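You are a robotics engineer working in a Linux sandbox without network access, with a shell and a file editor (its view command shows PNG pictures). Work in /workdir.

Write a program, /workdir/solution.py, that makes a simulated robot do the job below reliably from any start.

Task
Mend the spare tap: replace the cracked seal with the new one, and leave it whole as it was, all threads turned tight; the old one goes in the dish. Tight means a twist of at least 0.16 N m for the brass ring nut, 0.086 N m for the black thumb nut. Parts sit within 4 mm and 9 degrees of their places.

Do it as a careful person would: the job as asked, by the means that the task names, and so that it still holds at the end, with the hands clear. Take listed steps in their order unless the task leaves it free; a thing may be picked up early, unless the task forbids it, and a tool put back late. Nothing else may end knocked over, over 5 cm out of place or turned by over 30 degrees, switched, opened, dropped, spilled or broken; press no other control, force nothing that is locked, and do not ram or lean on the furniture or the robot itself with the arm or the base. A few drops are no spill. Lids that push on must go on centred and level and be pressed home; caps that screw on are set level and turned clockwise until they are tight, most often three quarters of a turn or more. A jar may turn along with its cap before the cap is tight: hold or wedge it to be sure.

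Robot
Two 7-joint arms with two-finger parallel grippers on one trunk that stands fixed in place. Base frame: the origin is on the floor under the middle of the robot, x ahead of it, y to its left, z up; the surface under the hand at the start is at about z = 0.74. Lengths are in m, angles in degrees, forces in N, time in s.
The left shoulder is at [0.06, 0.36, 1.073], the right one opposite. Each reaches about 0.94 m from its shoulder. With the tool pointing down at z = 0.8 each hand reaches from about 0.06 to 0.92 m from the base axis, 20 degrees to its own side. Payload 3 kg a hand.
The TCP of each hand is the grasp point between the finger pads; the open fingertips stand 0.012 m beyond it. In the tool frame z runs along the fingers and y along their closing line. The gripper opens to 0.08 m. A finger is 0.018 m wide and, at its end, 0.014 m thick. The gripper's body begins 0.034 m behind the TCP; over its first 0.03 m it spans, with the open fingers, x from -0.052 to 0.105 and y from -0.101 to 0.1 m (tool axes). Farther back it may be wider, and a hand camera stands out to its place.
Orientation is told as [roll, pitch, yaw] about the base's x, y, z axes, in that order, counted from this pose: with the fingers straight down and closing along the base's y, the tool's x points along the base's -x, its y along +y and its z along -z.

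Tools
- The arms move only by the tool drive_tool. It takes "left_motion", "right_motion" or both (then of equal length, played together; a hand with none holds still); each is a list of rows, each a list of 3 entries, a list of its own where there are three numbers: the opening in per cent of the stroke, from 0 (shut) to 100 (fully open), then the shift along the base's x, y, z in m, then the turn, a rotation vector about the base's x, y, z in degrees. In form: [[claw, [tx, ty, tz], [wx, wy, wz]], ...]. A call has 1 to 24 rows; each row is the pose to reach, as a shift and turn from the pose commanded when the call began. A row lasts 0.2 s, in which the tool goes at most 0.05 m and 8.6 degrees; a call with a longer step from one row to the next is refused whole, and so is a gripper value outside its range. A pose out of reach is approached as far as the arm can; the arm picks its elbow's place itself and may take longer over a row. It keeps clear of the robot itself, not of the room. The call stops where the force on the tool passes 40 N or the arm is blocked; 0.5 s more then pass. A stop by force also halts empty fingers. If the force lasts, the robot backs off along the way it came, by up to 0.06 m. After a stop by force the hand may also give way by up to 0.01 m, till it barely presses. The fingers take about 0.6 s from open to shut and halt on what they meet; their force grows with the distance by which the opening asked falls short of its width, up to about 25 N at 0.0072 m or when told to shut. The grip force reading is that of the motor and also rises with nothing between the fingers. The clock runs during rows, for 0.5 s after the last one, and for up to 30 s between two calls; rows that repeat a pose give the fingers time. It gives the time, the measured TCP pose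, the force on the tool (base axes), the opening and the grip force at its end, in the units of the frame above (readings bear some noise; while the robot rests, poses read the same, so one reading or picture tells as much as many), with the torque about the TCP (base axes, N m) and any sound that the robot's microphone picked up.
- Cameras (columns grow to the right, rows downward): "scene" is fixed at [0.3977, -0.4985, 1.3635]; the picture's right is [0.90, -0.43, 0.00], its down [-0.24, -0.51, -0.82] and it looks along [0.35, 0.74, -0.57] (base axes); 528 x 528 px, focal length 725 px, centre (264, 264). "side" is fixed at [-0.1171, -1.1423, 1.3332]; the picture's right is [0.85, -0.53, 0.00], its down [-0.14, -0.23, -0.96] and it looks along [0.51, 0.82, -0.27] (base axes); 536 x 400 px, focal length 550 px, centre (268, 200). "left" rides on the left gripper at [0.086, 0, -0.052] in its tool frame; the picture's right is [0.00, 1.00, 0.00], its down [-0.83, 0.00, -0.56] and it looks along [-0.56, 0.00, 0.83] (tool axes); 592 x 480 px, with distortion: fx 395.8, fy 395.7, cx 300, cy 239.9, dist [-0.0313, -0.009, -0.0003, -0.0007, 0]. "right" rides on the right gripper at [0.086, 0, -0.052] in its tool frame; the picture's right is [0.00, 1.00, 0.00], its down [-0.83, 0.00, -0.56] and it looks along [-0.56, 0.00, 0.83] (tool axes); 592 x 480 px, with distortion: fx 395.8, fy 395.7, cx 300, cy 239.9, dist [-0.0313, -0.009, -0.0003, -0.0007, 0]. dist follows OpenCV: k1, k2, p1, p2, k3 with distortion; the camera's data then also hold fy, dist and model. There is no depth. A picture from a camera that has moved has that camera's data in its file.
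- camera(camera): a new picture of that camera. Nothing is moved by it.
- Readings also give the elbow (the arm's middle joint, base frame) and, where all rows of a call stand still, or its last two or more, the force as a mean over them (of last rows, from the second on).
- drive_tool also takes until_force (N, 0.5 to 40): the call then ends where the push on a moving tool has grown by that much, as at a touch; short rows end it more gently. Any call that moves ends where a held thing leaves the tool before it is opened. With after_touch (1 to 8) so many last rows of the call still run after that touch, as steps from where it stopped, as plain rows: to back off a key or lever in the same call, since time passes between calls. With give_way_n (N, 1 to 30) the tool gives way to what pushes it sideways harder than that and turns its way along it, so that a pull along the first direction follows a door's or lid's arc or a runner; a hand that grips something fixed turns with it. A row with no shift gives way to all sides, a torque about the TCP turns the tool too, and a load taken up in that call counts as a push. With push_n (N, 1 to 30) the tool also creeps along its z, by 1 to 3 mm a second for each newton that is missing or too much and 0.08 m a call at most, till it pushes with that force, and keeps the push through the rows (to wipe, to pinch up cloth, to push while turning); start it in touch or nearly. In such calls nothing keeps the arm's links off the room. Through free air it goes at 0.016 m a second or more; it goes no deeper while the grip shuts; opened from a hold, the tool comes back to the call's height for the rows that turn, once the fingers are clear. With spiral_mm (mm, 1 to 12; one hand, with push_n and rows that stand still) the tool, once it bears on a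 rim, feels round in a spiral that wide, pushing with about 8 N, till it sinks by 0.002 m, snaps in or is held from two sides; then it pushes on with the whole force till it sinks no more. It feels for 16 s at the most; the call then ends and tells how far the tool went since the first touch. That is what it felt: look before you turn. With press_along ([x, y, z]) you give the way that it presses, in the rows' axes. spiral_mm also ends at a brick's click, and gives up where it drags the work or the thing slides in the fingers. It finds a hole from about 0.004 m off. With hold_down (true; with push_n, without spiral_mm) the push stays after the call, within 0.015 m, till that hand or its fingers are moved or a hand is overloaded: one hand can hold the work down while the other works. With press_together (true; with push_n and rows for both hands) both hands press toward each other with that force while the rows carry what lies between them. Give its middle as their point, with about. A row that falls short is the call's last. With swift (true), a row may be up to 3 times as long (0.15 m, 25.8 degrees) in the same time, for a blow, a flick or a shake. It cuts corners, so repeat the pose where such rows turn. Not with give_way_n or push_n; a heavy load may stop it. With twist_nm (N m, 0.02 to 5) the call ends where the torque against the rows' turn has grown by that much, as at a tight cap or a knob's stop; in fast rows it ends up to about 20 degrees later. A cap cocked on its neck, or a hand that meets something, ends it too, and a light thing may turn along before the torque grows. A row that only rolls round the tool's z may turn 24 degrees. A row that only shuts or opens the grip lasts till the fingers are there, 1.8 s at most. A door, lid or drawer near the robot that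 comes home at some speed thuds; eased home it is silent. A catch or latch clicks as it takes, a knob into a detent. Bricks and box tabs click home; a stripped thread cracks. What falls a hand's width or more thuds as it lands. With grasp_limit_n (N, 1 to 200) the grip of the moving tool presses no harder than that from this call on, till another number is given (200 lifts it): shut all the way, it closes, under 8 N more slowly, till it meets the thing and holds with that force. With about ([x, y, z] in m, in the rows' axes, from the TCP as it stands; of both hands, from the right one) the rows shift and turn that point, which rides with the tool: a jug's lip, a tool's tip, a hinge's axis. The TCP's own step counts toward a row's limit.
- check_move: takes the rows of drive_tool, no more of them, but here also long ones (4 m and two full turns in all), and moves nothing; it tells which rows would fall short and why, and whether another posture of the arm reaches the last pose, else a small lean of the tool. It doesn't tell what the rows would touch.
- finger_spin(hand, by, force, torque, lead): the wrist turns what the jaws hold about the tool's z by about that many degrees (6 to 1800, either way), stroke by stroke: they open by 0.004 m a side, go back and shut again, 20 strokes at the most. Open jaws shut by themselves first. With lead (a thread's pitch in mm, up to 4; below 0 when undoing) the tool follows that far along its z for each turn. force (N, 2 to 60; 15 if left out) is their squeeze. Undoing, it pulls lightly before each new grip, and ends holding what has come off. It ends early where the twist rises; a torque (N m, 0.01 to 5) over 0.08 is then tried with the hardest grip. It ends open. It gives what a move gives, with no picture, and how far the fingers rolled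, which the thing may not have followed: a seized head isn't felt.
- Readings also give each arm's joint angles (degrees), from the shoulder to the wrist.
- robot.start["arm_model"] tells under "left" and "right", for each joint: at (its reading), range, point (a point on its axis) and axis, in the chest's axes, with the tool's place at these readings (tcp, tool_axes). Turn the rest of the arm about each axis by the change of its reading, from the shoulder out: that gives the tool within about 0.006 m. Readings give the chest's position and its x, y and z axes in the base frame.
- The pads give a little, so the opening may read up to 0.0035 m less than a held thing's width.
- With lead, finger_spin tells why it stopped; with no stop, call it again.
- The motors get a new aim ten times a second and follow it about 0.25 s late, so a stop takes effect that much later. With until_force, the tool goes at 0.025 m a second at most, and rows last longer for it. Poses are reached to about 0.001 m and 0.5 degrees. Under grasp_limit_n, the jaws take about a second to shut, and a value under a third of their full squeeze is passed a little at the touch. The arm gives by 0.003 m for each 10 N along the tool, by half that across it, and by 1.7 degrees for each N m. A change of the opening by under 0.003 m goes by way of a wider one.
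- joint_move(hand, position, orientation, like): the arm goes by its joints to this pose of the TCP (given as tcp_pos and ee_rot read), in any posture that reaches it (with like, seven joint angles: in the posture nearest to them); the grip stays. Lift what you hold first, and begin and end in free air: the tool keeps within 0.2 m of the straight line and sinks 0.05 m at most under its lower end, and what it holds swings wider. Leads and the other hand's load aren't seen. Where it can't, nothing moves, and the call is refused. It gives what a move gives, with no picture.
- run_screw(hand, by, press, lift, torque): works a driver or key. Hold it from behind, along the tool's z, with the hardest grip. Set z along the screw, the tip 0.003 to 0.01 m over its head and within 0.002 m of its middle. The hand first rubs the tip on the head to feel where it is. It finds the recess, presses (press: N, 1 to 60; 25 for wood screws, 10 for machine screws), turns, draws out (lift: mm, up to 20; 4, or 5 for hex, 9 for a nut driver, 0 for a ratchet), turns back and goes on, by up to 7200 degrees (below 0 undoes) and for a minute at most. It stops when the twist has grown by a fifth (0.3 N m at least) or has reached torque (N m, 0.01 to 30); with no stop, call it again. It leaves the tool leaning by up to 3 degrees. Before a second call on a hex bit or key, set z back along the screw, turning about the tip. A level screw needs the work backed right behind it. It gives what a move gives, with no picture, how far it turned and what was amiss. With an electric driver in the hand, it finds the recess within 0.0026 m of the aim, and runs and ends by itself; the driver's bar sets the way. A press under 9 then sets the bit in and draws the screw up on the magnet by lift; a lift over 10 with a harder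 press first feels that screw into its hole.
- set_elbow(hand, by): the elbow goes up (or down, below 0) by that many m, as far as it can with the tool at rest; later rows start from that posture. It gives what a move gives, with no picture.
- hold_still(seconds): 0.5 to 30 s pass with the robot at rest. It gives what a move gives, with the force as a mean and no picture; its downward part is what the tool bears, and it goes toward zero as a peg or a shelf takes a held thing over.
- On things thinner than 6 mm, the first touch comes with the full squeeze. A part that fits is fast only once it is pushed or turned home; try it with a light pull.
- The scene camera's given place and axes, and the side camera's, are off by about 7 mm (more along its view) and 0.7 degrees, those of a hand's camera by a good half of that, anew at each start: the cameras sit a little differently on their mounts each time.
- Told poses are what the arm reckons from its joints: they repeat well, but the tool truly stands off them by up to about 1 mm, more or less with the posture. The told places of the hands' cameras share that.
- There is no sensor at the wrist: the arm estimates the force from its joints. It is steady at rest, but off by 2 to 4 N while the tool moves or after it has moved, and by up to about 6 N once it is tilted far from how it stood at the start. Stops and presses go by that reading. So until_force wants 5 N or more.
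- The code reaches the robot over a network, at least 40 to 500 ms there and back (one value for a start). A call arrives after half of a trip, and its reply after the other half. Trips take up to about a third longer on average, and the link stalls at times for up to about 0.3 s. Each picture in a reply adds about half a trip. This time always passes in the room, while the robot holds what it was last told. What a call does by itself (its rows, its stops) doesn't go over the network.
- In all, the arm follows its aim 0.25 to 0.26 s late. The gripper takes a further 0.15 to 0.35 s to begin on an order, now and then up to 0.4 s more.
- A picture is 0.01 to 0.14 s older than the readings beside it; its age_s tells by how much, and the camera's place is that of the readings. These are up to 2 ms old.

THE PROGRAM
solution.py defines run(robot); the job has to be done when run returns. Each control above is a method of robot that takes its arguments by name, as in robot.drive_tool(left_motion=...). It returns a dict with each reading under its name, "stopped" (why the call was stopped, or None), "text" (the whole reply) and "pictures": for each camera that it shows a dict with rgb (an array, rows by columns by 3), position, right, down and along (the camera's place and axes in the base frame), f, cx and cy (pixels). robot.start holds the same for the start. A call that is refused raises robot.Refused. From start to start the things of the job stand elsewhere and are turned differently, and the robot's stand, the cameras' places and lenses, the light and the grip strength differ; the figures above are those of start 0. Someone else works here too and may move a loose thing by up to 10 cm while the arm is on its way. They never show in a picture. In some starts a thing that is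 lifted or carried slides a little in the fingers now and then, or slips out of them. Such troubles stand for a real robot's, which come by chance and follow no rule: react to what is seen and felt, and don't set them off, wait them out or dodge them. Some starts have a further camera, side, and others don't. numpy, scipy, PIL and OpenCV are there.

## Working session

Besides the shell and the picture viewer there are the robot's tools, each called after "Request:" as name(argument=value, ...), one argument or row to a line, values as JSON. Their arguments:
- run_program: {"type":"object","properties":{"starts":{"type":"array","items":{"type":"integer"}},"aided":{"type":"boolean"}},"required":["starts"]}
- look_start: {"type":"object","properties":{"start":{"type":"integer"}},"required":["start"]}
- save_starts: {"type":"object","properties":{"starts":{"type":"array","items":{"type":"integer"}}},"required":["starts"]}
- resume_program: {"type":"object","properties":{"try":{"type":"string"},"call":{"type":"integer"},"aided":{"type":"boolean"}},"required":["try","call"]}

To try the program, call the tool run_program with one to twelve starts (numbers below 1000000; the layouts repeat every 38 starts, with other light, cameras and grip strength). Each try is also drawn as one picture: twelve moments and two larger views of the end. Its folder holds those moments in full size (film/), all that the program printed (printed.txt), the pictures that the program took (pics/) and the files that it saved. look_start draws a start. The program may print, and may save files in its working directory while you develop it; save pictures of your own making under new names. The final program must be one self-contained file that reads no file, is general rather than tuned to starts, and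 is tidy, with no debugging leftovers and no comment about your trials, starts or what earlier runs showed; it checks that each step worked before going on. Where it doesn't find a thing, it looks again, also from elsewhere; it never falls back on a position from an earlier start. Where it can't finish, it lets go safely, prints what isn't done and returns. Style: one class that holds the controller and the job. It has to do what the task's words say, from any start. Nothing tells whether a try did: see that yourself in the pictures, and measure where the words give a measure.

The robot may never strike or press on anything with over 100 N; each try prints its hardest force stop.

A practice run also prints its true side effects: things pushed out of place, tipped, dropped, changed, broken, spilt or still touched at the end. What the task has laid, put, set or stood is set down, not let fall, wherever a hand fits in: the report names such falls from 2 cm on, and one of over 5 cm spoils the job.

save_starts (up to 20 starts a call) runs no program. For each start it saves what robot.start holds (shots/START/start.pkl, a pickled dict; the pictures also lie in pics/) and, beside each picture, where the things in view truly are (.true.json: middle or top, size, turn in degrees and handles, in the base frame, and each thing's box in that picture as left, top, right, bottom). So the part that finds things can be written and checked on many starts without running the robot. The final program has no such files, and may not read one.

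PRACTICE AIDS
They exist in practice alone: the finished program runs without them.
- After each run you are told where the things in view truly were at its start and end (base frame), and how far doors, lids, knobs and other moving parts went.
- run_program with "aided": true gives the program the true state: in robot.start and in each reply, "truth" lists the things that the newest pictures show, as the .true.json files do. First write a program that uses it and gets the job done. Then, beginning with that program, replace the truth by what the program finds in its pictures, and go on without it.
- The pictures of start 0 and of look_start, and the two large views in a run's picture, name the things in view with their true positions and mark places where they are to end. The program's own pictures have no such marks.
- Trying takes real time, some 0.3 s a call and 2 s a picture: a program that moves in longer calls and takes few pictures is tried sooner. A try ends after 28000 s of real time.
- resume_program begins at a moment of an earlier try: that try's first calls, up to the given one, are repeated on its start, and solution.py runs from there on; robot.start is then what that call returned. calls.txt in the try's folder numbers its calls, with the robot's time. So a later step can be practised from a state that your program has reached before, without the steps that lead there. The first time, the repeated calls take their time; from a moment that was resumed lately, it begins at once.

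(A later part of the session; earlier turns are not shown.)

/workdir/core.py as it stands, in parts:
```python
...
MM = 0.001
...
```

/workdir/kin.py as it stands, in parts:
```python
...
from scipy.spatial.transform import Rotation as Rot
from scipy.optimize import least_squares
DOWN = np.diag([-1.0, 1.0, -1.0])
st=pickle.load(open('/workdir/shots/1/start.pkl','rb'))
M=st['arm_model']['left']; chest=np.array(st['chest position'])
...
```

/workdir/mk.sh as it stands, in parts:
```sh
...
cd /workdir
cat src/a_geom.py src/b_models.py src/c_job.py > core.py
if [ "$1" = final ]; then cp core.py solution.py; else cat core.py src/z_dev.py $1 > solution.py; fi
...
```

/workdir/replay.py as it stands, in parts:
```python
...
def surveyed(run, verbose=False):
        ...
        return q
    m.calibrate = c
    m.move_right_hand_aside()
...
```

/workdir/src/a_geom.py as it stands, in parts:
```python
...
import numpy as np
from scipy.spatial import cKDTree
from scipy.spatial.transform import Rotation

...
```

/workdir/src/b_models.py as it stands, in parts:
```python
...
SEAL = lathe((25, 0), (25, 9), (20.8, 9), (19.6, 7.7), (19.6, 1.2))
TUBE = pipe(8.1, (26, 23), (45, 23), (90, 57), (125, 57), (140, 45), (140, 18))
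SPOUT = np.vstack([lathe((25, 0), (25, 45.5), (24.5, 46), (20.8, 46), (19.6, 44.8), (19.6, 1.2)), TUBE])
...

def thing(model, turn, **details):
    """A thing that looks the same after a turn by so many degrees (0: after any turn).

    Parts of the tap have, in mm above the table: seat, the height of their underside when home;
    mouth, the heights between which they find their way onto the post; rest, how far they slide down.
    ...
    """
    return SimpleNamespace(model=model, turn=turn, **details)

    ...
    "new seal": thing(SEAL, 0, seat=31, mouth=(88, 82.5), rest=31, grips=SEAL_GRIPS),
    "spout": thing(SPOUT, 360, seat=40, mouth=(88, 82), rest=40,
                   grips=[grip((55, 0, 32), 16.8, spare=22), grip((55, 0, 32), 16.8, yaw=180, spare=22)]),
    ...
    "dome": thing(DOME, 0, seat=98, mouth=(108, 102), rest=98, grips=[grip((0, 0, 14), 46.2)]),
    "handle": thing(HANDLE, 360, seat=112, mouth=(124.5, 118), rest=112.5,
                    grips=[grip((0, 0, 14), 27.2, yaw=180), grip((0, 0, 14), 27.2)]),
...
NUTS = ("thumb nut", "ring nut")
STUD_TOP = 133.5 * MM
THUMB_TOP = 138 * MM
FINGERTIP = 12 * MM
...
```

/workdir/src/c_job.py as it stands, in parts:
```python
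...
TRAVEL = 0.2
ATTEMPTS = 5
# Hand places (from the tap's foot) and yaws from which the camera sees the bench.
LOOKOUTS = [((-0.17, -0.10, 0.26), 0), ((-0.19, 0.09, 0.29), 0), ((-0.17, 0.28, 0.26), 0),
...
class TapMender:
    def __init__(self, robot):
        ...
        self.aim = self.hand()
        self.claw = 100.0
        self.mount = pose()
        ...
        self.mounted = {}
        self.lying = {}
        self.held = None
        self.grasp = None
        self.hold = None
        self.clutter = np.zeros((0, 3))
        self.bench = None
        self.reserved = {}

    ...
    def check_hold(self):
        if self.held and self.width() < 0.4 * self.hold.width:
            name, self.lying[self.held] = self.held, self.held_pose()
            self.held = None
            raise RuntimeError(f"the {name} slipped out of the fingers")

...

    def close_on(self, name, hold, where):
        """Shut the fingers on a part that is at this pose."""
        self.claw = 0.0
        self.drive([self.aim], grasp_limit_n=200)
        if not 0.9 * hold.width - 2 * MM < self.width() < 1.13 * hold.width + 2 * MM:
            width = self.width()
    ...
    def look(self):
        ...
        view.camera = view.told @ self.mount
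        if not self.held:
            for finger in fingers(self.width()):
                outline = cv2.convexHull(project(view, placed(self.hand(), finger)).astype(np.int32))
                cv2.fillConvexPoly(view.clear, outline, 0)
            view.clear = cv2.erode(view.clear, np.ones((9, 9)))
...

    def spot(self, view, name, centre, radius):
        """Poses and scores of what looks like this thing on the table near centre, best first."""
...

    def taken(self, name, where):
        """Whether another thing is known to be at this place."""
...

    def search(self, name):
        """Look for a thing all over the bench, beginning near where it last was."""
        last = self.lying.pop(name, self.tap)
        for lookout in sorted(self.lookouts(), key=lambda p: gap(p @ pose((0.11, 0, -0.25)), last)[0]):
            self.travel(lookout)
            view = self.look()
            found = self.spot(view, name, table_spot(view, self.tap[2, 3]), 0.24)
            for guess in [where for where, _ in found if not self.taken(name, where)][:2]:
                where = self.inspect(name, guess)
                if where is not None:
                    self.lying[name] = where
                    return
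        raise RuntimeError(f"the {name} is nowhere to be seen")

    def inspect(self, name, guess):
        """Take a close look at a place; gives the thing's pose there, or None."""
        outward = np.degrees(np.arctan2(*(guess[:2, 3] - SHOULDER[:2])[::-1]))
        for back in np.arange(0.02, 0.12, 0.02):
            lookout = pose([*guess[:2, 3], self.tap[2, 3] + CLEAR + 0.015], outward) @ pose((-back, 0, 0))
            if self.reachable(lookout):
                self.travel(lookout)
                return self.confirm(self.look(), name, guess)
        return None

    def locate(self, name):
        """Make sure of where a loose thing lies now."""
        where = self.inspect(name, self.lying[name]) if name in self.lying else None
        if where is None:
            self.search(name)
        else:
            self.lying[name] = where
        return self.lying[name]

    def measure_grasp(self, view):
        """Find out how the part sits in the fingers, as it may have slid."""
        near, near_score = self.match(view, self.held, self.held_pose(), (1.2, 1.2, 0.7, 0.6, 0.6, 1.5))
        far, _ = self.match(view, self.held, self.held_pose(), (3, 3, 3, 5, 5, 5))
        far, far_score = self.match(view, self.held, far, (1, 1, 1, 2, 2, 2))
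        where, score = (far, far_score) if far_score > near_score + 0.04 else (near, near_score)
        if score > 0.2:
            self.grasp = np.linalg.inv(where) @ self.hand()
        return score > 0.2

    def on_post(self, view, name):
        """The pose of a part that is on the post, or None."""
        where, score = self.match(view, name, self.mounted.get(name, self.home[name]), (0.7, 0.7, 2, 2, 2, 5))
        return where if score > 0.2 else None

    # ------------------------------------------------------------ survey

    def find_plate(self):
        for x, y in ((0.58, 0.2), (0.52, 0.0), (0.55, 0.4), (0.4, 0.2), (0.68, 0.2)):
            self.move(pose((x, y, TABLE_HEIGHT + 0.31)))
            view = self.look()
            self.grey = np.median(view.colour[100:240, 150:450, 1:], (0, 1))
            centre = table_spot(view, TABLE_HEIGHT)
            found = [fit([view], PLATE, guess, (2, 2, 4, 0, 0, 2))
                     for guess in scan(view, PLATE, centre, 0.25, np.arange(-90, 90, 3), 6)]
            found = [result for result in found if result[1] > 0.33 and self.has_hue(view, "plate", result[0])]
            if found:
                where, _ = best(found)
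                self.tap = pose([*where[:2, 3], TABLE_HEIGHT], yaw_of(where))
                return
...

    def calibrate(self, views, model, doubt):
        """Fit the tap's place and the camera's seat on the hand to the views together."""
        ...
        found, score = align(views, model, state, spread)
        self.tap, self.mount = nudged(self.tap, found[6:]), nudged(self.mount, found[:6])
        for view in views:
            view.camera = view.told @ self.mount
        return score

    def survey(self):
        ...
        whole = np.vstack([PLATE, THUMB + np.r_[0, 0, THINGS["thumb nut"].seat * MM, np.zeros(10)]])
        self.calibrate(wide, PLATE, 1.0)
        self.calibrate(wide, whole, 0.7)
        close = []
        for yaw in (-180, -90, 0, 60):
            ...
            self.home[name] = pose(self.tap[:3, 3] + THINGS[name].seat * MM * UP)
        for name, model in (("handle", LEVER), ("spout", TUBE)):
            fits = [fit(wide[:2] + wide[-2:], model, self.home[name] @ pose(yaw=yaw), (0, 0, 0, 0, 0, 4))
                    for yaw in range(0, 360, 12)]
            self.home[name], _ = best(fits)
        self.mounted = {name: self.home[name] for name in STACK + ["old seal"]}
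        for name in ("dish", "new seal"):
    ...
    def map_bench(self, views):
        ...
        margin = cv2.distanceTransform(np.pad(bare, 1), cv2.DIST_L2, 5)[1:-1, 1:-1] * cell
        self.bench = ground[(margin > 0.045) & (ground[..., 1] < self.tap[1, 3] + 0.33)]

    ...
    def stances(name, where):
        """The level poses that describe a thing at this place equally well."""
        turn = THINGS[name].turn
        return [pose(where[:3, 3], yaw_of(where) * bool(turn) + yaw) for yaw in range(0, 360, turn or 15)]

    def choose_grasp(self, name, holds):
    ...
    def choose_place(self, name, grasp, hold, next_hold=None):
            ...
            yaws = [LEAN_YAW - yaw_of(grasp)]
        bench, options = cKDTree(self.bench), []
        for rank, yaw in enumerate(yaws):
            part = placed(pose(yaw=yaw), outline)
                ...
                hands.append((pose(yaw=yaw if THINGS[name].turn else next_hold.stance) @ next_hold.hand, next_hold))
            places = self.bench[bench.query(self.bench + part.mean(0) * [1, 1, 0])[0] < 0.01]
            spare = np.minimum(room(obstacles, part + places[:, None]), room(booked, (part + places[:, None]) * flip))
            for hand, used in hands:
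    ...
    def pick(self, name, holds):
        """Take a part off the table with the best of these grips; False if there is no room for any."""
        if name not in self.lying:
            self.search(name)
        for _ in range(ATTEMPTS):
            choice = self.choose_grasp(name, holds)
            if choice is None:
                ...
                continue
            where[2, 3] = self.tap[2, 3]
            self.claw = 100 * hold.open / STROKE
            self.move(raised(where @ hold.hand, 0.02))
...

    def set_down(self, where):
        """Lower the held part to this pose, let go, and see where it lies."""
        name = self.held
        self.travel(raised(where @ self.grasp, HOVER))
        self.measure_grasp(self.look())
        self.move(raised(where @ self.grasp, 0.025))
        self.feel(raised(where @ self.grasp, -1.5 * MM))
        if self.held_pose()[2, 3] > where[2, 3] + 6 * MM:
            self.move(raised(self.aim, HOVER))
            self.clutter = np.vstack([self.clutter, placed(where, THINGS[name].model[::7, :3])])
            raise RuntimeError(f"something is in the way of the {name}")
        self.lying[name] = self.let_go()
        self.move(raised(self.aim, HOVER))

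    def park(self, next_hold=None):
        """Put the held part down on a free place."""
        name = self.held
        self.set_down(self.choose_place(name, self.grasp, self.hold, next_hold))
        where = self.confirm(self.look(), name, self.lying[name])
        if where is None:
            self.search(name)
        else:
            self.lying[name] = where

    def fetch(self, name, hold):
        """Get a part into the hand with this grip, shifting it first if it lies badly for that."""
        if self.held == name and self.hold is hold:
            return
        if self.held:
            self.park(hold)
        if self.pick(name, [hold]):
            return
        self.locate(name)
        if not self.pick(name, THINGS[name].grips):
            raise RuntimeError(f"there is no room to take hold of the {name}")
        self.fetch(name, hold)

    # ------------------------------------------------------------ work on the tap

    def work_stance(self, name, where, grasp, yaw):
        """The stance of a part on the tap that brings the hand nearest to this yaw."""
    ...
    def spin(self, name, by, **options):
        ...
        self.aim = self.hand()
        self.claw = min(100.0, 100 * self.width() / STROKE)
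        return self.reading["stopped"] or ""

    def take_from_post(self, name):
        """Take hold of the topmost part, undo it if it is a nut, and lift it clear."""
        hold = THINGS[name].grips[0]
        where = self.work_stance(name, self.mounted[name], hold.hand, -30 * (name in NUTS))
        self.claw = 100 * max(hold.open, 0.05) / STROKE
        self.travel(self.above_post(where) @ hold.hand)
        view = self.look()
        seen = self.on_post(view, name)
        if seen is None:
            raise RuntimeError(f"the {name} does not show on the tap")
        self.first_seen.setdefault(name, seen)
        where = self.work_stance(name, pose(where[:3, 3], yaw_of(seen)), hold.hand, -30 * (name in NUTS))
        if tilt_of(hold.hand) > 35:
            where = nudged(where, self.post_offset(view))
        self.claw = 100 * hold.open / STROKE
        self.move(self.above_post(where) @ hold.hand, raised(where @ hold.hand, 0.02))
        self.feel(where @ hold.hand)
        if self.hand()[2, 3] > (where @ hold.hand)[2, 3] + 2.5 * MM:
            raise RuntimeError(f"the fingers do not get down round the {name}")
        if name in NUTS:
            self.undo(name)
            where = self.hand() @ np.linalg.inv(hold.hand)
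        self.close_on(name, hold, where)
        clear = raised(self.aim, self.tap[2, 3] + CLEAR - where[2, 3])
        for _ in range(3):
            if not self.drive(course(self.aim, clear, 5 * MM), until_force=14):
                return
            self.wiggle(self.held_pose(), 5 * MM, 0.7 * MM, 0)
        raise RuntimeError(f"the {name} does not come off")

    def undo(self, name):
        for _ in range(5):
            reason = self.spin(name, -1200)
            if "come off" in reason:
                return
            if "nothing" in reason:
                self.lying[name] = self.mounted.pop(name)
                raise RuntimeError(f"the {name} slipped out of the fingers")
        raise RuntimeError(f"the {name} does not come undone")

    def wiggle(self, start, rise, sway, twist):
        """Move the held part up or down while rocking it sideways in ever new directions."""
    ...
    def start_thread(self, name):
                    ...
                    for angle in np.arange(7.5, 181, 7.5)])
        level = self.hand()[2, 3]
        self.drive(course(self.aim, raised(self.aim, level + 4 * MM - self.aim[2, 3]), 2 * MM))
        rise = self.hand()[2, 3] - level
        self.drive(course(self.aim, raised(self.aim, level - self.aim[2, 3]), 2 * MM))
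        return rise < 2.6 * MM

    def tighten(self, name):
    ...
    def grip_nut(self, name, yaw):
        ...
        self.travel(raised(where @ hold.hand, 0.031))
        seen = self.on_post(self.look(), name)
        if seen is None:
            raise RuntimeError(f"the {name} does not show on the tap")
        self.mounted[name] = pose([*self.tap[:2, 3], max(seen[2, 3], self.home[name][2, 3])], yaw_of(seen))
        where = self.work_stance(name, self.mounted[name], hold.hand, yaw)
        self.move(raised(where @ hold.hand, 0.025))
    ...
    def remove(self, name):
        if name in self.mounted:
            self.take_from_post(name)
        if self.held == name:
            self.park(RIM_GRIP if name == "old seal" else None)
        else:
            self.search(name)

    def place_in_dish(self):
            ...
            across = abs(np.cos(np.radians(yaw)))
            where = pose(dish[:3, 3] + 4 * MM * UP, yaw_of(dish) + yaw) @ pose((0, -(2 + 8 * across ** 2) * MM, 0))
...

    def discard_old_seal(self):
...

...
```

View /workdir/tmp.png

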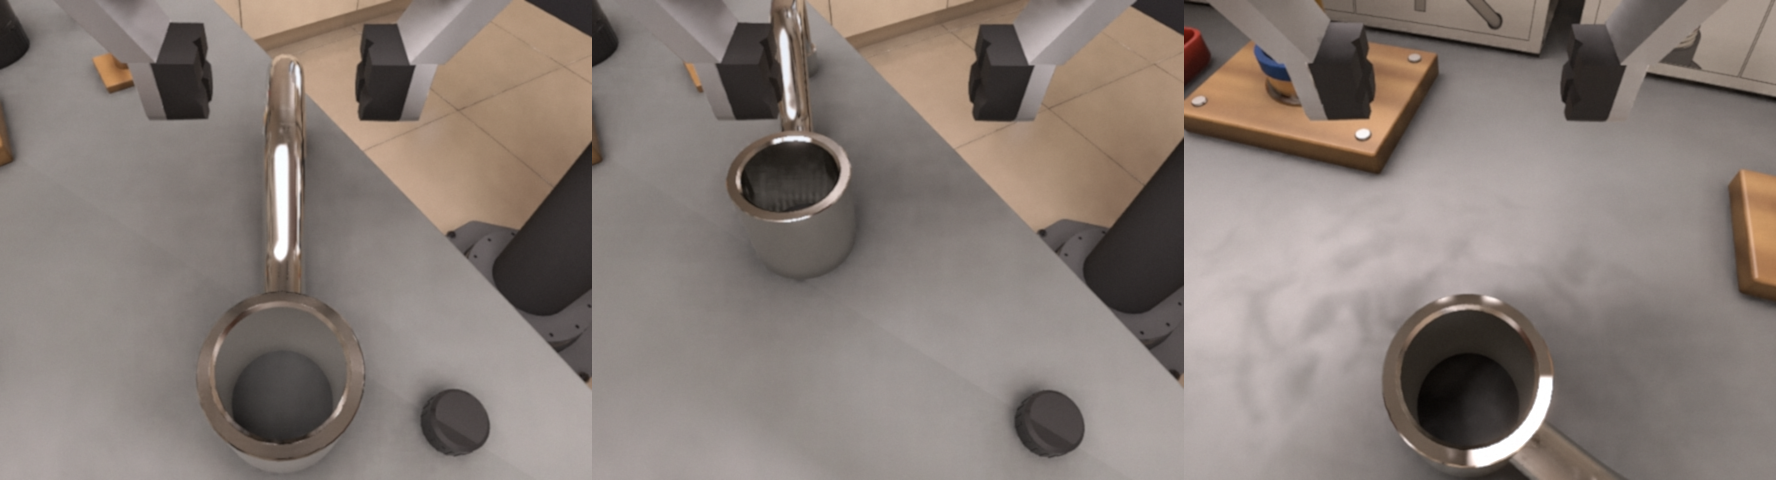

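```bash
cd /workdir && cat > src/y_exp.py <<'EOF'
def run(robot):
    m = TapMender(_Proxy(robot)); m.claw = 100 * m.width() / STROKE
    name = 'ring nut'
    print(m.spin(name, -1200, torque=0.7))
    m.claw = 0.0
    m.drive([m.aim], grasp_limit_n=200)
    base = m.aim
    for dz in (2, 4):
        m.drive(course(m.aim, raised(base, dz * MM), 2 * MM)); print(dz, m.hand()[2, 3] - base[2, 3])
    for k in range(3):
        r = m.drive(course(m.aim, m.aim @ pose(yaw=10), swing=2), twist_nm=0.6); print(r, m.hand()[2, 3] - base[2, 3])
    r = m.drive(course(m.aim, raised(m.aim, 0.02), 4 * MM), until_force=14); print(r, m.hand()[2, 3] - base[2, 3])
EOF
./mk.sh src/y_exp.py; grep -h -A3 "LOOK look<\(set_down\|lower_onto\)" runs/030_*/log.txt runs/026_*/log.txt | grep "fit match" | grep -v RING | python3 -c "
import sys,re
for l in sys.stdin:
    d=[float(x) for x in re.search(r'd\[(.*)\]',l).group(1).split()]; t=float(re.search(r' t([\d.]+)',l).group(1)); q=float(re.search(r' q([\d.]+)',l).group(1))
    if (max(map(abs,d))>2.5 or t>5) and q>0.3: print(l.rstrip())
" | head -40
```

```text
      fit match THUMB [636.9 66.7 810.8] y0.5 t1.3 q0.56 d[1.0 0.9 -5.2]
```

Request:
resume_program(
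  try="030_start24",
  call=79,
  aided=true,
)

```text
start 24: the program ran to its end; ended at 547 s after 8 calls; force stops 0; side effects: mt nut is still touched; picture: runs/031_start24/film.png
truly, at the start (base frame, m): new seal middle [0.744, -0.083, 0.744], turned -39.0 degrees; swivel spout middle [0.759, 0.063, 0.814], turned -125.0 degrees; chrome handle middle [0.761, 0.115, 0.858], turned -90.0 degrees; brass ring nut middle [0.795, 0.115, 0.832], turned -90.0 degrees; chrome dome middle [0.795, 0.115, 0.845], turned -90.0 degrees; black thumb nut middle [0.795, 0.115, 0.871], turned -90.0 degrees; cracked seal middle [0.795, 0.115, 0.775], turned -90.0 degrees; dish inside top [0.644, 0.169, 0.744], turned 62.0 degrees; short siphon middle [0.76, -0.17, 0.827], turned -90.0 degrees; air valve middle [0.64, -0.19, 0.756], turned -90.0 degrees; neck gasket middle [0.635, -0.285, 0.747], turned -90.0 degrees; wooden valve holder middle [0.64, -0.19, 0.748], turned -90.0 degrees; pump chamber middle [0.725, -0.27, 0.764], turned -90.0 degrees; small pump flask middle [0.76, -0.424, 0.817], turned -90.0 degrees; flask spout middle [0.616, -0.405, 0.751], turned -170.0 degrees; wooden siphon holder middle [0.76, -0.17, 0.77], turned -90.0 degrees
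truly, at the end (base frame, m): new seal middle [0.744, -0.083, 0.744], turned -39.0 degrees; swivel spout middle [0.759, 0.063, 0.814], turned -125.0 degrees; chrome handle middle [0.573, 0.326, 0.746], turned -110.0 degrees; brass ring nut middle [0.795, 0.115, 0.865], turned 40.0 degrees; chrome dome middle [0.795, 0.415, 0.746], turned -90.0 degrees; black thumb nut middle [0.595, 0.074, 0.747], turned -31.0 degrees; cracked seal middle [0.795, 0.115, 0.775], turned -90.0 degrees; dish inside top [0.644, 0.169, 0.744], turned 62.0 degrees; tap leaflet middle [0.944, 0.223, 0.883], turned -89.0 degrees; dish middle [0.644, 0.169, 0.751], turned 62.0 degrees; short siphon middle [0.76, -0.17, 0.827], turned -90.0 degrees; wooden siphon holder middle [0.76, -0.17, 0.77], turned -90.0 degrees; air valve middle [0.64, -0.19, 0.756], turned -90.0 degrees; wooden valve holder middle [0.64, -0.19, 0.748], turned -90.0 degrees; flask leaflet middle [0.956, -0.245, 0.883], turned -90.0 degrees; flask spout middle [0.616, -0.405, 0.751], turned -170.0 degrees
truly, parts that move: door lever turns from 0 (shut) to 40 (open) degrees: -0 at the start, -0 to -0 on the way, -0 at the end
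the twist at the wrist rose to the torque asked for
2 0.0027000000000000357
4 0.0036000000000000476
None 0.0033999999999999586
None 0.0032999999999999696
None 0.0032999999999999696
None 0.023900000000000032
```

```bash
cd /workdir && W=230 ./lg.sh 031_start24 "#1 " | grep -v "T [nschbd][ewrlai]"
```

```text
#1 536s spin by=-1200 lead=-1.5 torqu=0.7 p[794.9 115 848.8] r[0.3 0.5 -81.4] F[2 -2 -1] Tz0.01 w67.6 ['fingers rolled: -1'] STOP the twist at the wrist rose to the torque asked for
 T spout [759 63 814] y-125 t1 f0.778
 T ring nut [795 115 841] y3 t0 f0.835
 T dome [795 415 746] y-90 t0 f0.74
 T thumb nut [595 74 747] y-31 t0 f0.74
== the twist at the wrist rose to the torque asked for
#2 538s <module><_run_module_as_main n1 grasp=200 p[794.9 114.9 848.8] r[0.3 0.5 -82.1] F[2 -3 0] Tz-0.26 w45.8 
#3 539s <module><_run_module_as_main n2 p[795.3 114.7 851.5] r[0.4 0.4 -81.5] F[-2 -3 0] Tz-0.01 w44.5 
 T ring nut [795 115 844] y10 t0 f0.838
== 2 0.0027000000000000357
#4 540s <module><_run_module_as_main n2 p[795.1 114.9 852.4] r[0.4 0.4 -81.6] F[0 -3 0] Tz-0.06 w44.5 
 T ring nut [795 115 845] y10 t0 f0.839
== 4 0.0036000000000000476
#5 542s <module><_run_module_as_main n6 twist=0.6 p[795 115 852.2] r[0.3 0.4 -71.4] F[1 -1 -1] Tz0.01 w44.5 
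 T ring nut [795 115 845] y20 t0 f0.839
== None 0.0033999999999999586
#6 543s <module><_run_module_as_main n6 twist=0.6 p[795 115 852.1] r[0.2 0.4 -61.5] F[0 -2 -1] Tz0.05 w44.5 
 T ring nut [795 115 845] y30 t0 f0.839
== None 0.0032999999999999696
#7 545s <module><_run_module_as_main n6 twist=0.6 p[794.9 114.4 852.1] r[0.3 0.1 -51.4] F[-1 -3 1] Tz0.03 w44.5 
 T ring nut [795 115 845] y40 t1 f0.839
== None 0.0032999999999999696
#8 547s <module><_run_module_as_main n6 until=14 p[795.2 114.4 872.7] r[0.3 0.1 -51.4] F[0 -4 -1] Tz0.01 w44.5 
 T ring nut [795 115 865] y40 t1 f0.859
== None 0.023900000000000032
```

```bash
cd /workdir && cat > scores.py <<'EOF'
import sys, re, glob, collections
S = collections.defaultdict(list)
for f in sum([glob.glob(f'/workdir/runs/{p}*/log.txt') for p in sys.argv[1:]], []):
    cur = None; grp = {}
    def flush():
        for m, (q, d) in grp.items(): S[(cur, m)].append((q, f.split('/')[3][4:], n, d))
    for l in open(f):
        if l.startswith('#'):
            flush(); grp = {}
            m = re.match(r'#(\d+) LOOK look<(\w+)', l); cur = m and m.group(2); n = m and m.group(1)
        elif cur and l.strip().startswith('fit') and 'fit spot' not in l:
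            w = l.split(); q = float(re.search(r' q([\d.]+)', l).group(1)); d = re.search(r'd\[(.*)\]', l).group(1)
            grp[w[2]] = max(grp.get(w[2], (0, '')), (q, d))
for k in sorted(S):
    v = sorted(S[k]); print(k, len(v), 'med', v[len(v) // 2][0], 'low', [(a[0], a[1][5:], a[2]) for a in v[:3]])
EOF
python3 scores.py 030 026 | grep -v "inspect\|search"
```

```text
('check_seat', 'DOME') 4 med 0.36 low [(0.36, '13', '237'), (0.36, '15', '250'), (0.36, '5', '223')]
('check_seat', 'HANDLE') 4 med 0.43 low [(0.39, '1', '270'), (0.41, '13', '254'), (0.43, '15', '267')]
('check_seat', 'RING') 4 med 0.48 low [(0.45, '15', '233'), (0.45, '5', '206'), (0.48, '13', '220')]
('check_seat', 'SEAL') 5 med 0.37 low [(0.27, '5', '152'), (0.34, '15', '176'), (0.37, '1', '167')]
('check_seat', 'SPOUT') 4 med 0.49 low [(0.47, '5', '170'), (0.48, '15', '197'), (0.49, '13', '184')]
('check_seat', 'THUMB') 4 med 0.68 low [(0.59, '1', '306'), (0.65, '15', '317'), (0.68, '5', '290')]
('discard_old_seal', 'DISH') 9 med 0.49 low [(0.44, '13', '133'), (0.45, '15', '126'), (0.47, '5', '126')]
('discard_old_seal', 'SEAL') 5 med 0.58 low [(0.55, '15', '133'), (0.57, '0', '132'), (0.58, '5', '133')]
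('grip_nut', 'RING') 8 med 0.47 low [(0.39, '15', '226'), (0.42, '13', '213'), (0.42, '15', '217')]
('grip_nut', 'THUMB') 14 med 0.68 low [(0.59, '15', '287'), (0.59, '5', '260'), (0.6, '1', '299')]
('lower_onto_post', 'DOME') 8 med 0.36 low [(0.27, '15', '247'), (0.29, '5', '220'), (0.32, '13', '234')]
('lower_onto_post', 'HANDLE') 8 med 0.43 low [(0.35, '15', '264'), (0.36, '15', '258'), (0.38, '5', '237')]
('lower_onto_post', 'POST') 5 med 0.68 low [(0.62, '0', '156'), (0.62, '15', '167'), (0.68, '5', '143')]
('lower_onto_post', 'RING') 8 med 0.55 low [(0.42, '15', '210'), (0.48, '5', '183'), (0.49, '1', '212')]
('lower_onto_post', 'SEAL') 10 med 0.6 low [(0.12, '13', '163'), (0.15, '0', '162'), (0.16, '15', '173')]
('lower_onto_post', 'SPOUT') 8 med 0.42 low [(0.29, '15', '194'), (0.33, '5', '167'), (0.34, '13', '181')]
('lower_onto_post', 'THUMB') 8 med 0.52 low [(0.45, '15', '280'), (0.5, '5', '253'), (0.51, '13', '262')]
('park', 'DOME') 12 med 0.6 low [(0.52, '5', '72'), (0.55, '1', '72'), (0.55, '2', '72')]
('park', 'HANDLE') 12 med 0.48 low [(0.35, '5', '59'), (0.44, '36', '59'), (0.45, '13', '59')]
('park', 'RING') 9 med 0.67 low [(0.28, '1', '89'), (0.29, '36', '88'), (0.5, '15', '89')]
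('park', 'SEAL') 9 med 0.52 low [(0.43, '13', '117'), (0.44, '1', '117'), (0.51, '15', '117')]
('park', 'SPOUT') 9 med 0.52 low [(0.11, '10', '134'), (0.15, '14', '102'), (0.15, '36', '102')]
('park', 'THUMB') 12 med 0.68 low [(0.55, '36', '46'), (0.58, '36', '46'), (0.64, '15', '46')]
('pick', 'DOME') 4 med 0.58 low [(0.51, '5', '208'), (0.55, '1', '238'), (0.58, '13', '222')]
('pick', 'HANDLE') 4 med 0.47 low [(0.36, '5', '225'), (0.46, '15', '252'), (0.47, '13', '239')]
('pick', 'RING') 6 med 0.67 low [(0.5, '15', '199'), (0.64, '1', '188'), (0.65, '1', '194')]
('pick', 'SEAL') 15 med 0.55 low [(0.46, '1', '152'), (0.5, '15', '137'), (0.53, '5', '119')]
('pick', 'SPOUT') 10 med 0.42 low [(0.06, '0', '168'), (0.4, '0', '170'), (0.41, '0', '178')]
('pick', 'THUMB') 4 med 0.73 low [(0.65, '15', '269'), (0.67, '5', '242'), (0.73, '1', '272')]
('set_down', 'DOME') 12 med 0.47 low [(0.4, '14', '67'), (0.4, '15', '67'), (0.42, '0', '67')]
('set_down', 'HANDLE') 12 med 0.46 low [(0.4, '2', '54'), (0.42, '24', '54'), (0.43, '14', '54')]
('set_down', 'RING') 17 med 0.69 low [(0.33, '1', '84'), (0.35, '36', '83'), (0.6, '2', '112')]
('set_down', 'SEAL') 14 med 0.56 low [(0.34, '15', '128'), (0.41, '5', '128'), (0.43, '0', '127')]
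('set_down', 'SPOUT') 9 med 0.5 low [(0.45, '15', '97'), (0.46, '36', '96'), (0.48, '14', '97')]
('set_down', 'THUMB') 12 med 0.56 low [(0.44, '15', '41'), (0.48, '24', '41'), (0.5, '14', '41')]
('take_from_post', 'DOME') 12 med 0.41 low [(0.35, '15', '61'), (0.39, '0', '61'), (0.39, '36', '61')]
('take_from_post', 'HANDLE') 12 med 0.47 low [(0.43, '2', '48'), (0.44, '13', '48'), (0.44, '36', '48')]
('take_from_post', 'POST') 6 med 0.66 low [(0.6, '36', '104'), (0.61, '0', '104'), (0.63, '15', '105')]
('take_from_post', 'RING') 14 med 0.5 low [(0.24, '2', '85'), (0.24, '8', '85'), (0.44, '5', '74')]
('take_from_post', 'SEAL') 6 med 0.33 low [(0.29, '15', '105'), (0.32, '1', '105'), (0.32, '36', '104')]
('take_from_post', 'SPOUT') 9 med 0.49 low [(0.47, '5', '90'), (0.48, '13', '91'), (0.49, '0', '90')]
('take_from_post', 'THUMB') 12 med 0.63 low [(0.54, '15', '32'), (0.61, '0', '32'), (0.61, '24', '32')]
```

```bash
cd /workdir && cp -r src src_030 && cat sub.py && cat > e1.py <<'EOF'
from sub import *
A, B, C = 'src/a_geom.py', 'src/b_models.py', 'src/c_job.py'
sub(A, [("from scipy.spatial import cKDTree\n", "from scipy.optimize import least_squares\nfrom scipy.spatial import cKDTree\n")])
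sub(B, [("(140, 45), (140, 18))", "(140, 45), (140, 1))"),
("def thing(model, turn, **details):", "def thing(model, turn, arm=None, **details):"),
('''    Parts of the tap have,''', '''    Its arm, if it has one, is the piece that shows which way it points.
    Parts of the tap have,'''),
("return SimpleNamespace(model=model, turn=turn, **details)", "return SimpleNamespace(model=model, turn=turn, arm=arm, **details)"),
("thing(SPOUT, 360, seat", "thing(SPOUT, 360, TUBE, seat"),
("thing(HANDLE, 360, seat", "thing(HANDLE, 360, LEVER, seat"),
])
sub(C, [
("ATTEMPTS = 5\n", "ATTEMPTS = 6\n"),
("        self.lying = {}\n", "        self.lying = {}\n        self.lost = {}\n"),
("        self.bench = None\n", "        self.ground = None\n        self.bench = None\n"),
('''            name, self.lying[self.held] = self.held, self.held_pose()
            self.held = None
''', '''            name, self.lost[self.held] = self.held, self.held_pose()
            self.held = None
'''),
])
between(C, "    def spot(self, view, name, centre, radius):", "    def taken(self, name, where):", '''    def refine(self, view, name, guess, spread):
        """Like match, but with the thing farther off or tilted if that fits clearly better."""
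        near = self.match(view, name, guess, spread)
        far, _ = self.match(view, name, guess, (3, 3, 3, 7, 7, 5))
        far = self.match(view, name, far, (1, 1, 1, 2, 2, 2))
        return far if far[1] > near[1] + 0.04 else near

    @staticmethod
    def pointing(views, name, where):
        """The pose of the spout or handle, turned about its hub to where its arm shows best."""
        return best([fit(views, THINGS[name].arm, where @ pose(yaw=yaw), (0, 0, 0, 0, 0, 4))
                     for yaw in range(0, 360, 12)])[0]

    def resembles(self, view, name, where):
        """Whether a fit also has the thing's colour and its arm."""
        arm = THINGS[name].arm
        return self.has_hue(view, name, where) and (
            arm is None or fit([view], arm, where, (0.5, 0.5, 0.5, 0, 0, 0.5), search=False)[1] > ARM_SCORE)

    def floor(self, name, where):
        """Height of what lies under a thing: the plate, the dish or the table."""
        supports = [(self.tap, (50, 65), PLATE_TOP)]
        if name != "dish" and "dish" in self.lying:
            supports.append((self.lying["dish"], (45, 38), DISH_FLOOR))
        return self.tap[2, 3] + sum(height for support, half, height in supports
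                                    if (np.abs(placed(np.linalg.inv(support), where[:3, 3])[:2]) / MM < half).all())

    def spot(self, view, name, centre, radius):
        """Poses and scores of what looks like this thing lying near centre, best first."""
        spec = THINGS[name]
        yaws = [0] if name == "spout" else np.arange(0, max(spec.turn, 1), 4)
        guesses = scan(view, spec.model, np.r_[centre[:2], self.tap[2, 3]], radius, yaws, 6)
        if np.linalg.norm(centre[:2] - self.tap[:2, 3]) < radius + 0.05:
            guesses += scan(view, spec.model, self.tap[:3, 3] + PLATE_TOP * UP, 0.08, yaws, 2)
        if name == "spout":
            guesses = [self.pointing([view], name, guess) for guess in guesses[:3]]
        found = [fit([view], spec.model, guess, (1.5, 1.5, 0.7, 0, 0, 2 * bool(spec.turn))) for guess in guesses]
        found = [(where, score) for where, score in found
                 if score > 0.22 and self.resembles(view, name, where) and not self.taken(name, where)]
        return sorted(found, key=lambda result: -result[1])

    def verify(self, view, name, guess):
        """The pose of a thing that lies at the guess, flat or propped up on something; else None."""
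        level = pose([*guess[:2, 3], self.floor(name, guess)], yaw_of(guess))
        where, score = self.match(view, name, level, (3, 3, 0.7, 0, 0, 4))
        propped, propped_score = self.refine(view, name, guess, (2, 2, 2, 3, 3, 3))
        if tilt_of(propped) > 7 and propped_score > score + 0.08:
            where, score = propped, propped_score
        else:
            where[2, 3] = level[2, 3]
        return where if score > 0.3 and self.resembles(view, name, where) else None

    def confirm(self, view, name, guess):
        """The pose of a thing that lies at the guess or has been moved a little way, or None."""
        where = self.verify(view, name, guess)
        if where is None:
            others = [self.verify(view, name, other) for other, _ in self.spot(view, name, guess[:3, 3], 0.12)[:3]]
            where = next((other for other in others if other is not None), None)
        return where

''')
between(C, "    def search(self, name):", "    def inspect(self, name, guess):", '''    def search(self, name):
        """Look for a thing on the post and all over the bench, beginning near where it last was."""
        for record in (self.lying, self.mounted):
            if name in record:
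                self.lost[name] = record.pop(name)
        last = self.lost.setdefault(name, self.tap)
        over_post = last[2, 3] > self.tap[2, 3] + 0.02 and np.linalg.norm((last - self.tap)[:2, 3]) < 0.06
        if over_post and self.find_on_post(name, last, 0.4):
            return
        for lookout in sorted(self.lookouts(), key=lambda p: gap(p @ pose((0.11, 0, -0.25)), last)[0]):
            self.travel(lookout)
            view = self.look()
            for guess, _ in self.spot(view, name, table_spot(view, self.tap[2, 3]), 0.24)[:2]:
                where = self.inspect(name, guess)
                if where is not None:
                    self.lying[name] = where
                    del self.lost[name]
                    return
        if not (over_post and self.find_on_post(name, last, 0.25)):
            raise RuntimeError(f"the {name} is nowhere to be seen")

    def find_on_post(self, name, last, least):
        """Whether a lost part shows on the post with at least this score."""
        hold = THINGS[name].grips[0]
        self.travel(self.above_post(self.work_stance(name, self.home[name], hold.hand, 0)) @ hold.hand)
        view = self.look()
        where, score = self.on_post(view, name, pose(self.home[name][:3, 3], yaw_of(last)))
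        if score > least and self.resembles(view, name, where):
            self.mounted[name] = where
            del self.lost[name]
        return name in self.mounted

''')
between(C, "    def measure_grasp(self, view):", "    # ------------------------------------------------------------ survey", '''    def measure_grasp(self, view):
        """Find out how the part sits in the fingers, as it may have slid."""
        where, score = self.refine(view, self.held, self.held_pose(), (1.2, 1.2, 0.7, 0.6, 0.6, 1.5))
        if score > 0.2:
            self.grasp = np.linalg.inv(where) @ self.hand()
        return score > 0.2

    def on_post(self, view, name, guess):
        """The pose and score of a part on the post: at the guess if it shows well there, else at any height."""
        near = self.match(view, name, guess, (0.7, 0.7, 2, 2, 2, 5))
        if near[1] > 0.33:
            return near
        heights = np.arange(self.home[name][2, 3], self.tap[2, 3] + STUD_TOP + 4 * MM, 6 * MM)
        other = best([self.match(view, name, pose([*self.tap[:2, 3], z], yaw_of(guess)), (1.5, 1.5, 2, 4, 4, 8))
                      for z in heights])
        return other if other[1] > near[1] + 0.1 else near

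    def see_mounted(self, view, name):
        """The pose of a part that ought to be on the post."""
        where, score = self.on_post(view, name, self.mounted[name])
        if score < 0.2:
            self.lost[name] = self.mounted.pop(name)
            raise RuntimeError(f"the {name} does not show on the tap")
        return where

''')
between(C, "    def find_plate(self):", "    def calibrate(self, views, model, doubt):", '''    def plate_in(self, view, centre, radius, yaws):
        """The pose of the tap's base plate as one view shows it, or None."""
        found = [fit([view], PLATE, guess, (2, 2, 5, 0, 0, 2))
                 for rise in (-0.01, 0, 0.01) for guess in scan(view, PLATE, centre + rise * UP, radius, yaws, 3)]
        found = [result for result in found if result[1] > 0.3 and self.has_hue(view, "plate", result[0])]
        return best(found)[0] if found else None

    def find_plate(self):
        for x, y in ((0.58, 0.2), (0.52, 0.0), (0.55, 0.4), (0.4, 0.2), (0.68, 0.2)):
            self.move(pose((x, y, TABLE_HEIGHT + 0.31)))
            view = self.look()
            self.grey = np.median(view.colour[100:240, 150:450, 1:], (0, 1))
            where = self.plate_in(view, table_spot(view, TABLE_HEIGHT), 0.25, np.arange(-90, 90, 3))
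            if where is not None:
                self.tap = pose([*where[:2, 3], TABLE_HEIGHT], yaw_of(where))
                return
        raise RuntimeError("the tap is nowhere to be seen")

    def adjust(self, views, change):
        """Correct the camera's seat on the hand and the tap's place."""
        self.mount, self.tap = nudged(self.mount, change[:6]), nudged(self.tap, change[6:])
        for view in views:
            view.camera = view.told @ self.mount

    def reconcile(self, views):
        """Bring roughly into agreement where each of the views shows the plate."""
        points = PLATE[::20, :3]
        spread = np.r_[np.array([5, 5, 8]) * MM, np.radians([0.5] * 3), 0.02, 0.02, 0.1 * MM, np.radians([0.2, 0.2, 2])]
        seen = [(view, self.plate_in(view, self.tap[:3, 3], 0.05, yaw_of(self.tap) + np.array([-2, 0, 2])))
                for view in views]
        seen = [(view, project(view, placed(where, points))) for view, where in seen if where is not None]

        def misfit(x):
            mount, tap = nudged(self.mount, (x * spread)[:6]), nudged(self.tap, (x * spread)[6:])
            errors = [project(view, placed(tap, points), view.told @ mount) - pixels for view, pixels in seen]
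            return np.r_[np.ravel(errors) / 2, x / 2]

        self.adjust(views, least_squares(misfit, np.zeros(12), loss="soft_l1").x * spread)

''')
sub(C, [
('''        self.tap, self.mount = nudged(self.tap, found[6:]), nudged(self.mount, found[:6])
        for view in views:
            view.camera = view.told @ self.mount
        return score
''', '''        self.adjust(views, found)
        return score
'''),
('''        self.calibrate(wide, PLATE, 1.0)
        self.calibrate(wide, whole, 0.7)
''', '''        self.reconcile(wide)
        self.calibrate(wide, whole, 0.7)
'''),
('''        for name, model in (("handle", LEVER), ("spout", TUBE)):
            fits = [fit(wide[:2] + wide[-2:], model, self.home[name] @ pose(yaw=yaw), (0, 0, 0, 0, 0, 4))
                    for yaw in range(0, 360, 12)]
            self.home[name], _ = best(fits)
''', '''        for name in ("handle", "spout"):
            self.home[name] = self.pointing(wide[:2] + wide[-2:], name, self.home[name])
'''),
('''            if found:
                self.lying[name], _ = best(found)
''', '''            if found and best(found)[1] > 0.3:
                self.lying[name], _ = best(found)
'''),
('''        self.bench = ground[(margin''', '''        self.ground = cKDTree(ground[margin > 0.025, :2])
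        self.bench = ground[(margin'''),
('''        """The level poses that describe a thing at this place equally well."""
        turn = THINGS[name].turn
        return [pose(where[:3, 3], yaw_of(where) * bool(turn) + yaw) for yaw in range(0, 360, turn or 15)]
''', '''        """The poses that describe a thing at this place equally well."""
        turn = THINGS[name].turn
        return [where @ pose(yaw=yaw - yaw_of(where) * (not turn)) for yaw in range(0, 360, turn or 15)]
'''),
('''        bench, options = cKDTree(self.bench), []
''', '''        far_end = outline[np.argmax(outline[:, 0])] * [0.95, 0, 0]
        options = []
'''),
('''            places = self.bench[bench.query(self.bench + part.mean(0) * [1, 1, 0])[0] < 0.01]
''', '''            places = self.bench[self.ground.query((self.bench + placed(pose(yaw=yaw), far_end))[:, :2])[0] < 0.008]
'''),
('''        if name not in self.lying:
            self.search(name)
        for _ in range(ATTEMPTS):
            choice''', '''        for _ in range(ATTEMPTS):
            choice'''),
('''            where[2, 3] = self.tap[2, 3]
            self.claw''', '''            self.claw'''),
])
between(C, "    def set_down(self, where):", "    # ------------------------------------------------------------ work on the tap", '''    def set_down(self, where):
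        """Lower the held part to this pose and let go; False if something is in the way."""
        name = self.held
        self.travel(raised(where @ self.grasp, HOVER))
        self.measure_grasp(self.look())
        hand = where @ self.grasp
        hand = raised(hand, max(0, where[2, 3] - placed(hand, np.vstack(fingers(self.width())))[:, 2].min()))
        self.move(raised(hand, 0.025))
        self.feel(raised(hand, -1.5 * MM))
        if self.hand()[2, 3] < hand[2, 3] + 5 * MM:
            self.let_go()
            self.lying[name] = where
        self.move(raised(self.aim, HOVER))
        return not self.held

    def park(self, next_hold=None):
        """Put the held part down on a free place, and see where it lies."""
        name = self.held
        where = self.choose_place(name, self.grasp, self.hold, next_hold)
        if not self.set_down(where):
            self.clutter = np.vstack([self.clutter, placed(where, THINGS[name].model[::7, :3])])
            raise RuntimeError(f"something is in the way of the {name}")
        where = self.confirm(self.look(), name, where)
        if where is None:
            self.search(name)
        else:
            self.lying[name] = where

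    def take(self, name):
        """Get a part into the hand in any way, wherever it is."""
        if name in self.lost:
            self.search(name)
        if name in self.mounted:
            self.take_from_post(name)
        elif not self.pick(name, THINGS[name].grips):
            self.lost[name] = self.lying.pop(name)
            raise RuntimeError(f"there is no room to take hold of the {name}")

    def fetch(self, name, hold):
        """Get a part into the hand with this grip, shifting it first if it lies badly for that."""
        for _ in range(ATTEMPTS):
            if self.held == name and self.hold is hold:
                return
            if self.held:
                self.park(hold)
            if name in self.lost:
                self.search(name)
            if name in self.mounted or not self.pick(name, [hold]):
                self.take(name)
        raise RuntimeError(f"the {name} cannot be got into the right grip")

''')
between(C, "    def take_from_post(self, name):", "    def wiggle(self, start, rise, sway, twist):", '''    def take_from_post(self, name):
        """Take hold of the topmost part, undo it if it is a nut, and lift it clear."""
        hold, yaw = THINGS[name].grips[0], -60 * (name in NUTS)
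        where = self.work_stance(name, self.mounted[name], hold.hand, yaw)
        self.claw = 100 * max(hold.open, 0.05) / STROKE
        self.travel(self.above_post(where) @ hold.hand)
        view = self.look()
        seen = self.see_mounted(view, name)
        self.first_seen.setdefault(name, seen)
        seated = gap(seen, self.home[name])[0] < 3.5
        where = self.work_stance(name, pose((self.home[name] if seated else seen)[:3, 3], yaw_of(seen)), hold.hand, yaw)
        if seated and tilt_of(hold.hand) > 35:
            where = nudged(where, self.post_offset(view))
        self.claw = 100 * hold.open / STROKE
        self.move(self.above_post(where) @ hold.hand, raised(where @ hold.hand, 0.02))
        self.feel(where @ hold.hand)
        if self.hand()[2, 3] > (where @ hold.hand)[2, 3] + 2.5 * MM:
            raise RuntimeError(f"the fingers do not get down round the {name}")
        if name in NUTS:
            self.undo(name)
            where = self.mounted[name]
        self.close_on(name, hold, where)
        clear = raised(self.aim, self.tap[2, 3] + CLEAR - where[2, 3])
        for _ in range(3):
            if not self.drive(course(self.aim, clear, 5 * MM), until_force=14):
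                return
            self.wiggle(self.held_pose(), 5 * MM, 0.7 * MM, 0)
        self.mounted[name] = self.let_go()
        raise RuntimeError(f"the {name} does not come off")

    def undo(self, name):
        """Turn a nut off its thread, at whose very end it may jam until it is pulled."""
        for _ in range(ATTEMPTS):
            reason = self.spin(name, -1200, torque=0.7)
            if "come off" in reason:
                return
            if reason:
                self.shut()
                if not self.resists_pull():
                    return
                self.set_opening(THINGS[name].grips[0].open)
        raise RuntimeError(f"the {name} does not come undone")

    def resists_pull(self):
        """Whether what the fingers hold stays down under a light pull."""
        level = self.hand()[2, 3]
        self.drive(course(self.aim, raised(self.aim, level + 4 * MM - self.aim[2, 3]), 2 * MM))
        resists = self.hand()[2, 3] - level < 2.6 * MM
        if resists:
            self.drive(course(self.aim, raised(self.aim, level - self.aim[2, 3]), 2 * MM))
        return resists

''')
sub(C, [
('''        self.claw = min(100.0, 100 * self.width() / STROKE)
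        return self.reading["stopped"] or ""
''', '''        self.claw = min(100.0, 100 * self.width() / STROKE)
        reason = self.reading["stopped"] or ""
        if "nothing" in reason or np.linalg.norm((self.aim - self.tap)[:2, 3]) > 8 * MM:
            self.lost[name] = self.mounted.pop(name)
            raise RuntimeError(f"the fingers lost the {name}")
        self.mounted[name] = self.aim @ np.linalg.inv(THINGS[name].grips[0].hand)
        return reason
'''),
('''        level = self.hand()[2, 3]
        self.drive(course(self.aim, raised(self.aim, level + 4 * MM - self.aim[2, 3]), 2 * MM))
        rise = self.hand()[2, 3] - level
        self.drive(course(self.aim, raised(self.aim, level - self.aim[2, 3]), 2 * MM))
        return rise < 2.6 * MM
''', '''        return self.resists_pull()
'''),
('''                if "nothing" in reason:
                    self.lying[name] = self.mounted.pop(name)
                    raise RuntimeError(f"the {name} fell off the post")
                self.mounted[name] = self.hand() @ np.linalg.inv(hold.hand)
''', ''),
('''        seen = self.on_post(self.look(), name)
        if seen is None:
            raise RuntimeError(f"the {name} does not show on the tap")
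        self.mounted[name] = pose(''', '''        seen = self.see_mounted(self.look(), name)
        self.mounted[name] = pose('''),
('''        seen = self.on_post(self.look(), name)
        if seen is None:
            raise RuntimeError(f"the {name} does not show on the tap")
        self.mounted[name] = seen
''', '''        seen = self.mounted[name] = self.see_mounted(self.look(), name)
'''),
('''        self.claw = 0.0
        self.drive([self.aim], grasp_limit_n=200)
        stopped =''', '''        self.shut()
        stopped ='''),
('''    def close_on(self, name, hold, where):
        """Shut the fingers on a part that is at this pose."""
        self.claw = 0.0
        self.drive([self.aim], grasp_limit_n=200)
''', '''    def shut(self):
        self.claw = 0.0
        self.drive([self.aim], grasp_limit_n=200)

    def close_on(self, name, hold, where):
        """Shut the fingers on a part that is at this pose."""
        self.shut()
'''),
('''        if name in self.mounted:
            self.take_from_post(name)
        if self.held == name:
            self.park(RIM_GRIP if name == "old seal" else None)
        else:
            self.search(name)
''', '''        if not self.held:
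            self.take(name)
        self.park(RIM_GRIP if name == "old seal" else None)
'''),
("where = pose(dish[:3, 3] + 4 * MM * UP,", "where = pose(dish[:3, 3] + DISH_FLOOR * UP,"),
])
between(C, "    def discard_old_seal(self):", "    def back_off(self):", '''    def old_seal_in_dish(self):
        """Look at the dish, and tell whether the old seal lies flat in it."""
        dish = self.locate("dish")
        seal = self.confirm(self.look(), "old seal", dish)
        if seal is None:
            return False
        self.lying["old seal"] = seal
        return tilt_of(seal) < 7 and np.linalg.norm((seal - dish)[:2, 3]) < 0.025

    def discard_old_seal(self):
        name = "old seal"
        self.fetch(name, RIM_GRIP)
        for _ in range(ATTEMPTS):
            dish = self.lying["dish"] if "dish" in self.lying else self.locate("dish")
            where = self.place_in_dish()
            self.travel(raised(where @ self.grasp, HOVER + 0.02))
            seen = self.confirm(self.look(), "dish", dish)
            if seen is None:
                self.locate("dish")
                continue
            self.lying["dish"] = seen
            if np.linalg.norm(seen[:2, 3] - dish[:2, 3]) < 6 * MM and abs(wrapped(yaw_of(seen) - yaw_of(dish), 180)) < 6:
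                break
        else:
            raise RuntimeError("the dish does not stay where it was seen")
        if not (self.set_down(nudged(where, [*(seen - dish)[:2, 3], 0, 0, 0, 0])) and self.old_seal_in_dish()):
            raise RuntimeError("the old seal did not get into the dish")

    def check_dish(self):
        if self.held or not self.old_seal_in_dish():
            self.discard_old_seal()

    def install(self, name):
        if name not in self.mounted:
            self.put_on_post(name)
        if name in NUTS:
            self.tighten(name)
        if not self.check_seat(name):
            self.take_from_post(name)
            raise RuntimeError(f"the {name} did not sit right")

''')
sub(C, [('''        self.move_right_hand_aside()
        for index''', '''        steps += [("see that the old seal is still in the dish", self.check_dish)]
        self.move_right_hand_aside()
        for index''')])
sub(B, [("STUD_TOP = 133.5 * MM\n", "PLATE_TOP = 15.5 * MM\nDISH_FLOOR = 4 * MM\nSTUD_TOP = 133.5 * MM\n")])
sub(C, [("ATTEMPTS = 6\n", "ATTEMPTS = 6\nARM_SCORE = 0.2\n")])
EOF
python3 e1.py && ./mk.sh && sed -i 's/    m.calibrate = c/    m.calibrate = c/' replay.py && timeout 550 python3 replay.py 030_start3 030_start6 030_start10 030_start0 030_start13 030_start36
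```

```text
def sub(path, pairs):
    s=open(path).read()
    for a,b in pairs:
        assert s.count(a)==1,(s.count(a),a)
        s=s.replace(a,b)
    open(path,'w').write(s)
def between(path,a,b,new):
    s=open(path).read(); assert s.count(a)==1,(s.count(a),a); i=s.index(a); j=s.index(b,i+1); open(path,'w').write(s[:i]+new+s[j:])
030_start3 [np.float64(0.5)] [795.9 112.6 740. ] [0.9 2.5 7.3] [0.016, 0.019] the hand did not get there: out of reach
030_start6 [np.float64(0.48)] [794.3 116.5 740. ] [ 0.9  4.7 10.8] [0.015, 0.015] the hand did not get there: out of reachTraceback (most recent call last):
  File "/workdir/replay.py", line 31, in <module>
    m = surveyed(run); print(run, m.scores, np.round(m.tap[:3, 3] * 1e3, 1), np.round(m.mount[:3, 3] * 1e3, 1), [round(v.faint, 3) for v in m.views[:2]], m.err, flush=True)
                                                                                                                                            ~~~~~~~^^^^
TypeError: 'NoneType' object is not subscriptable
```

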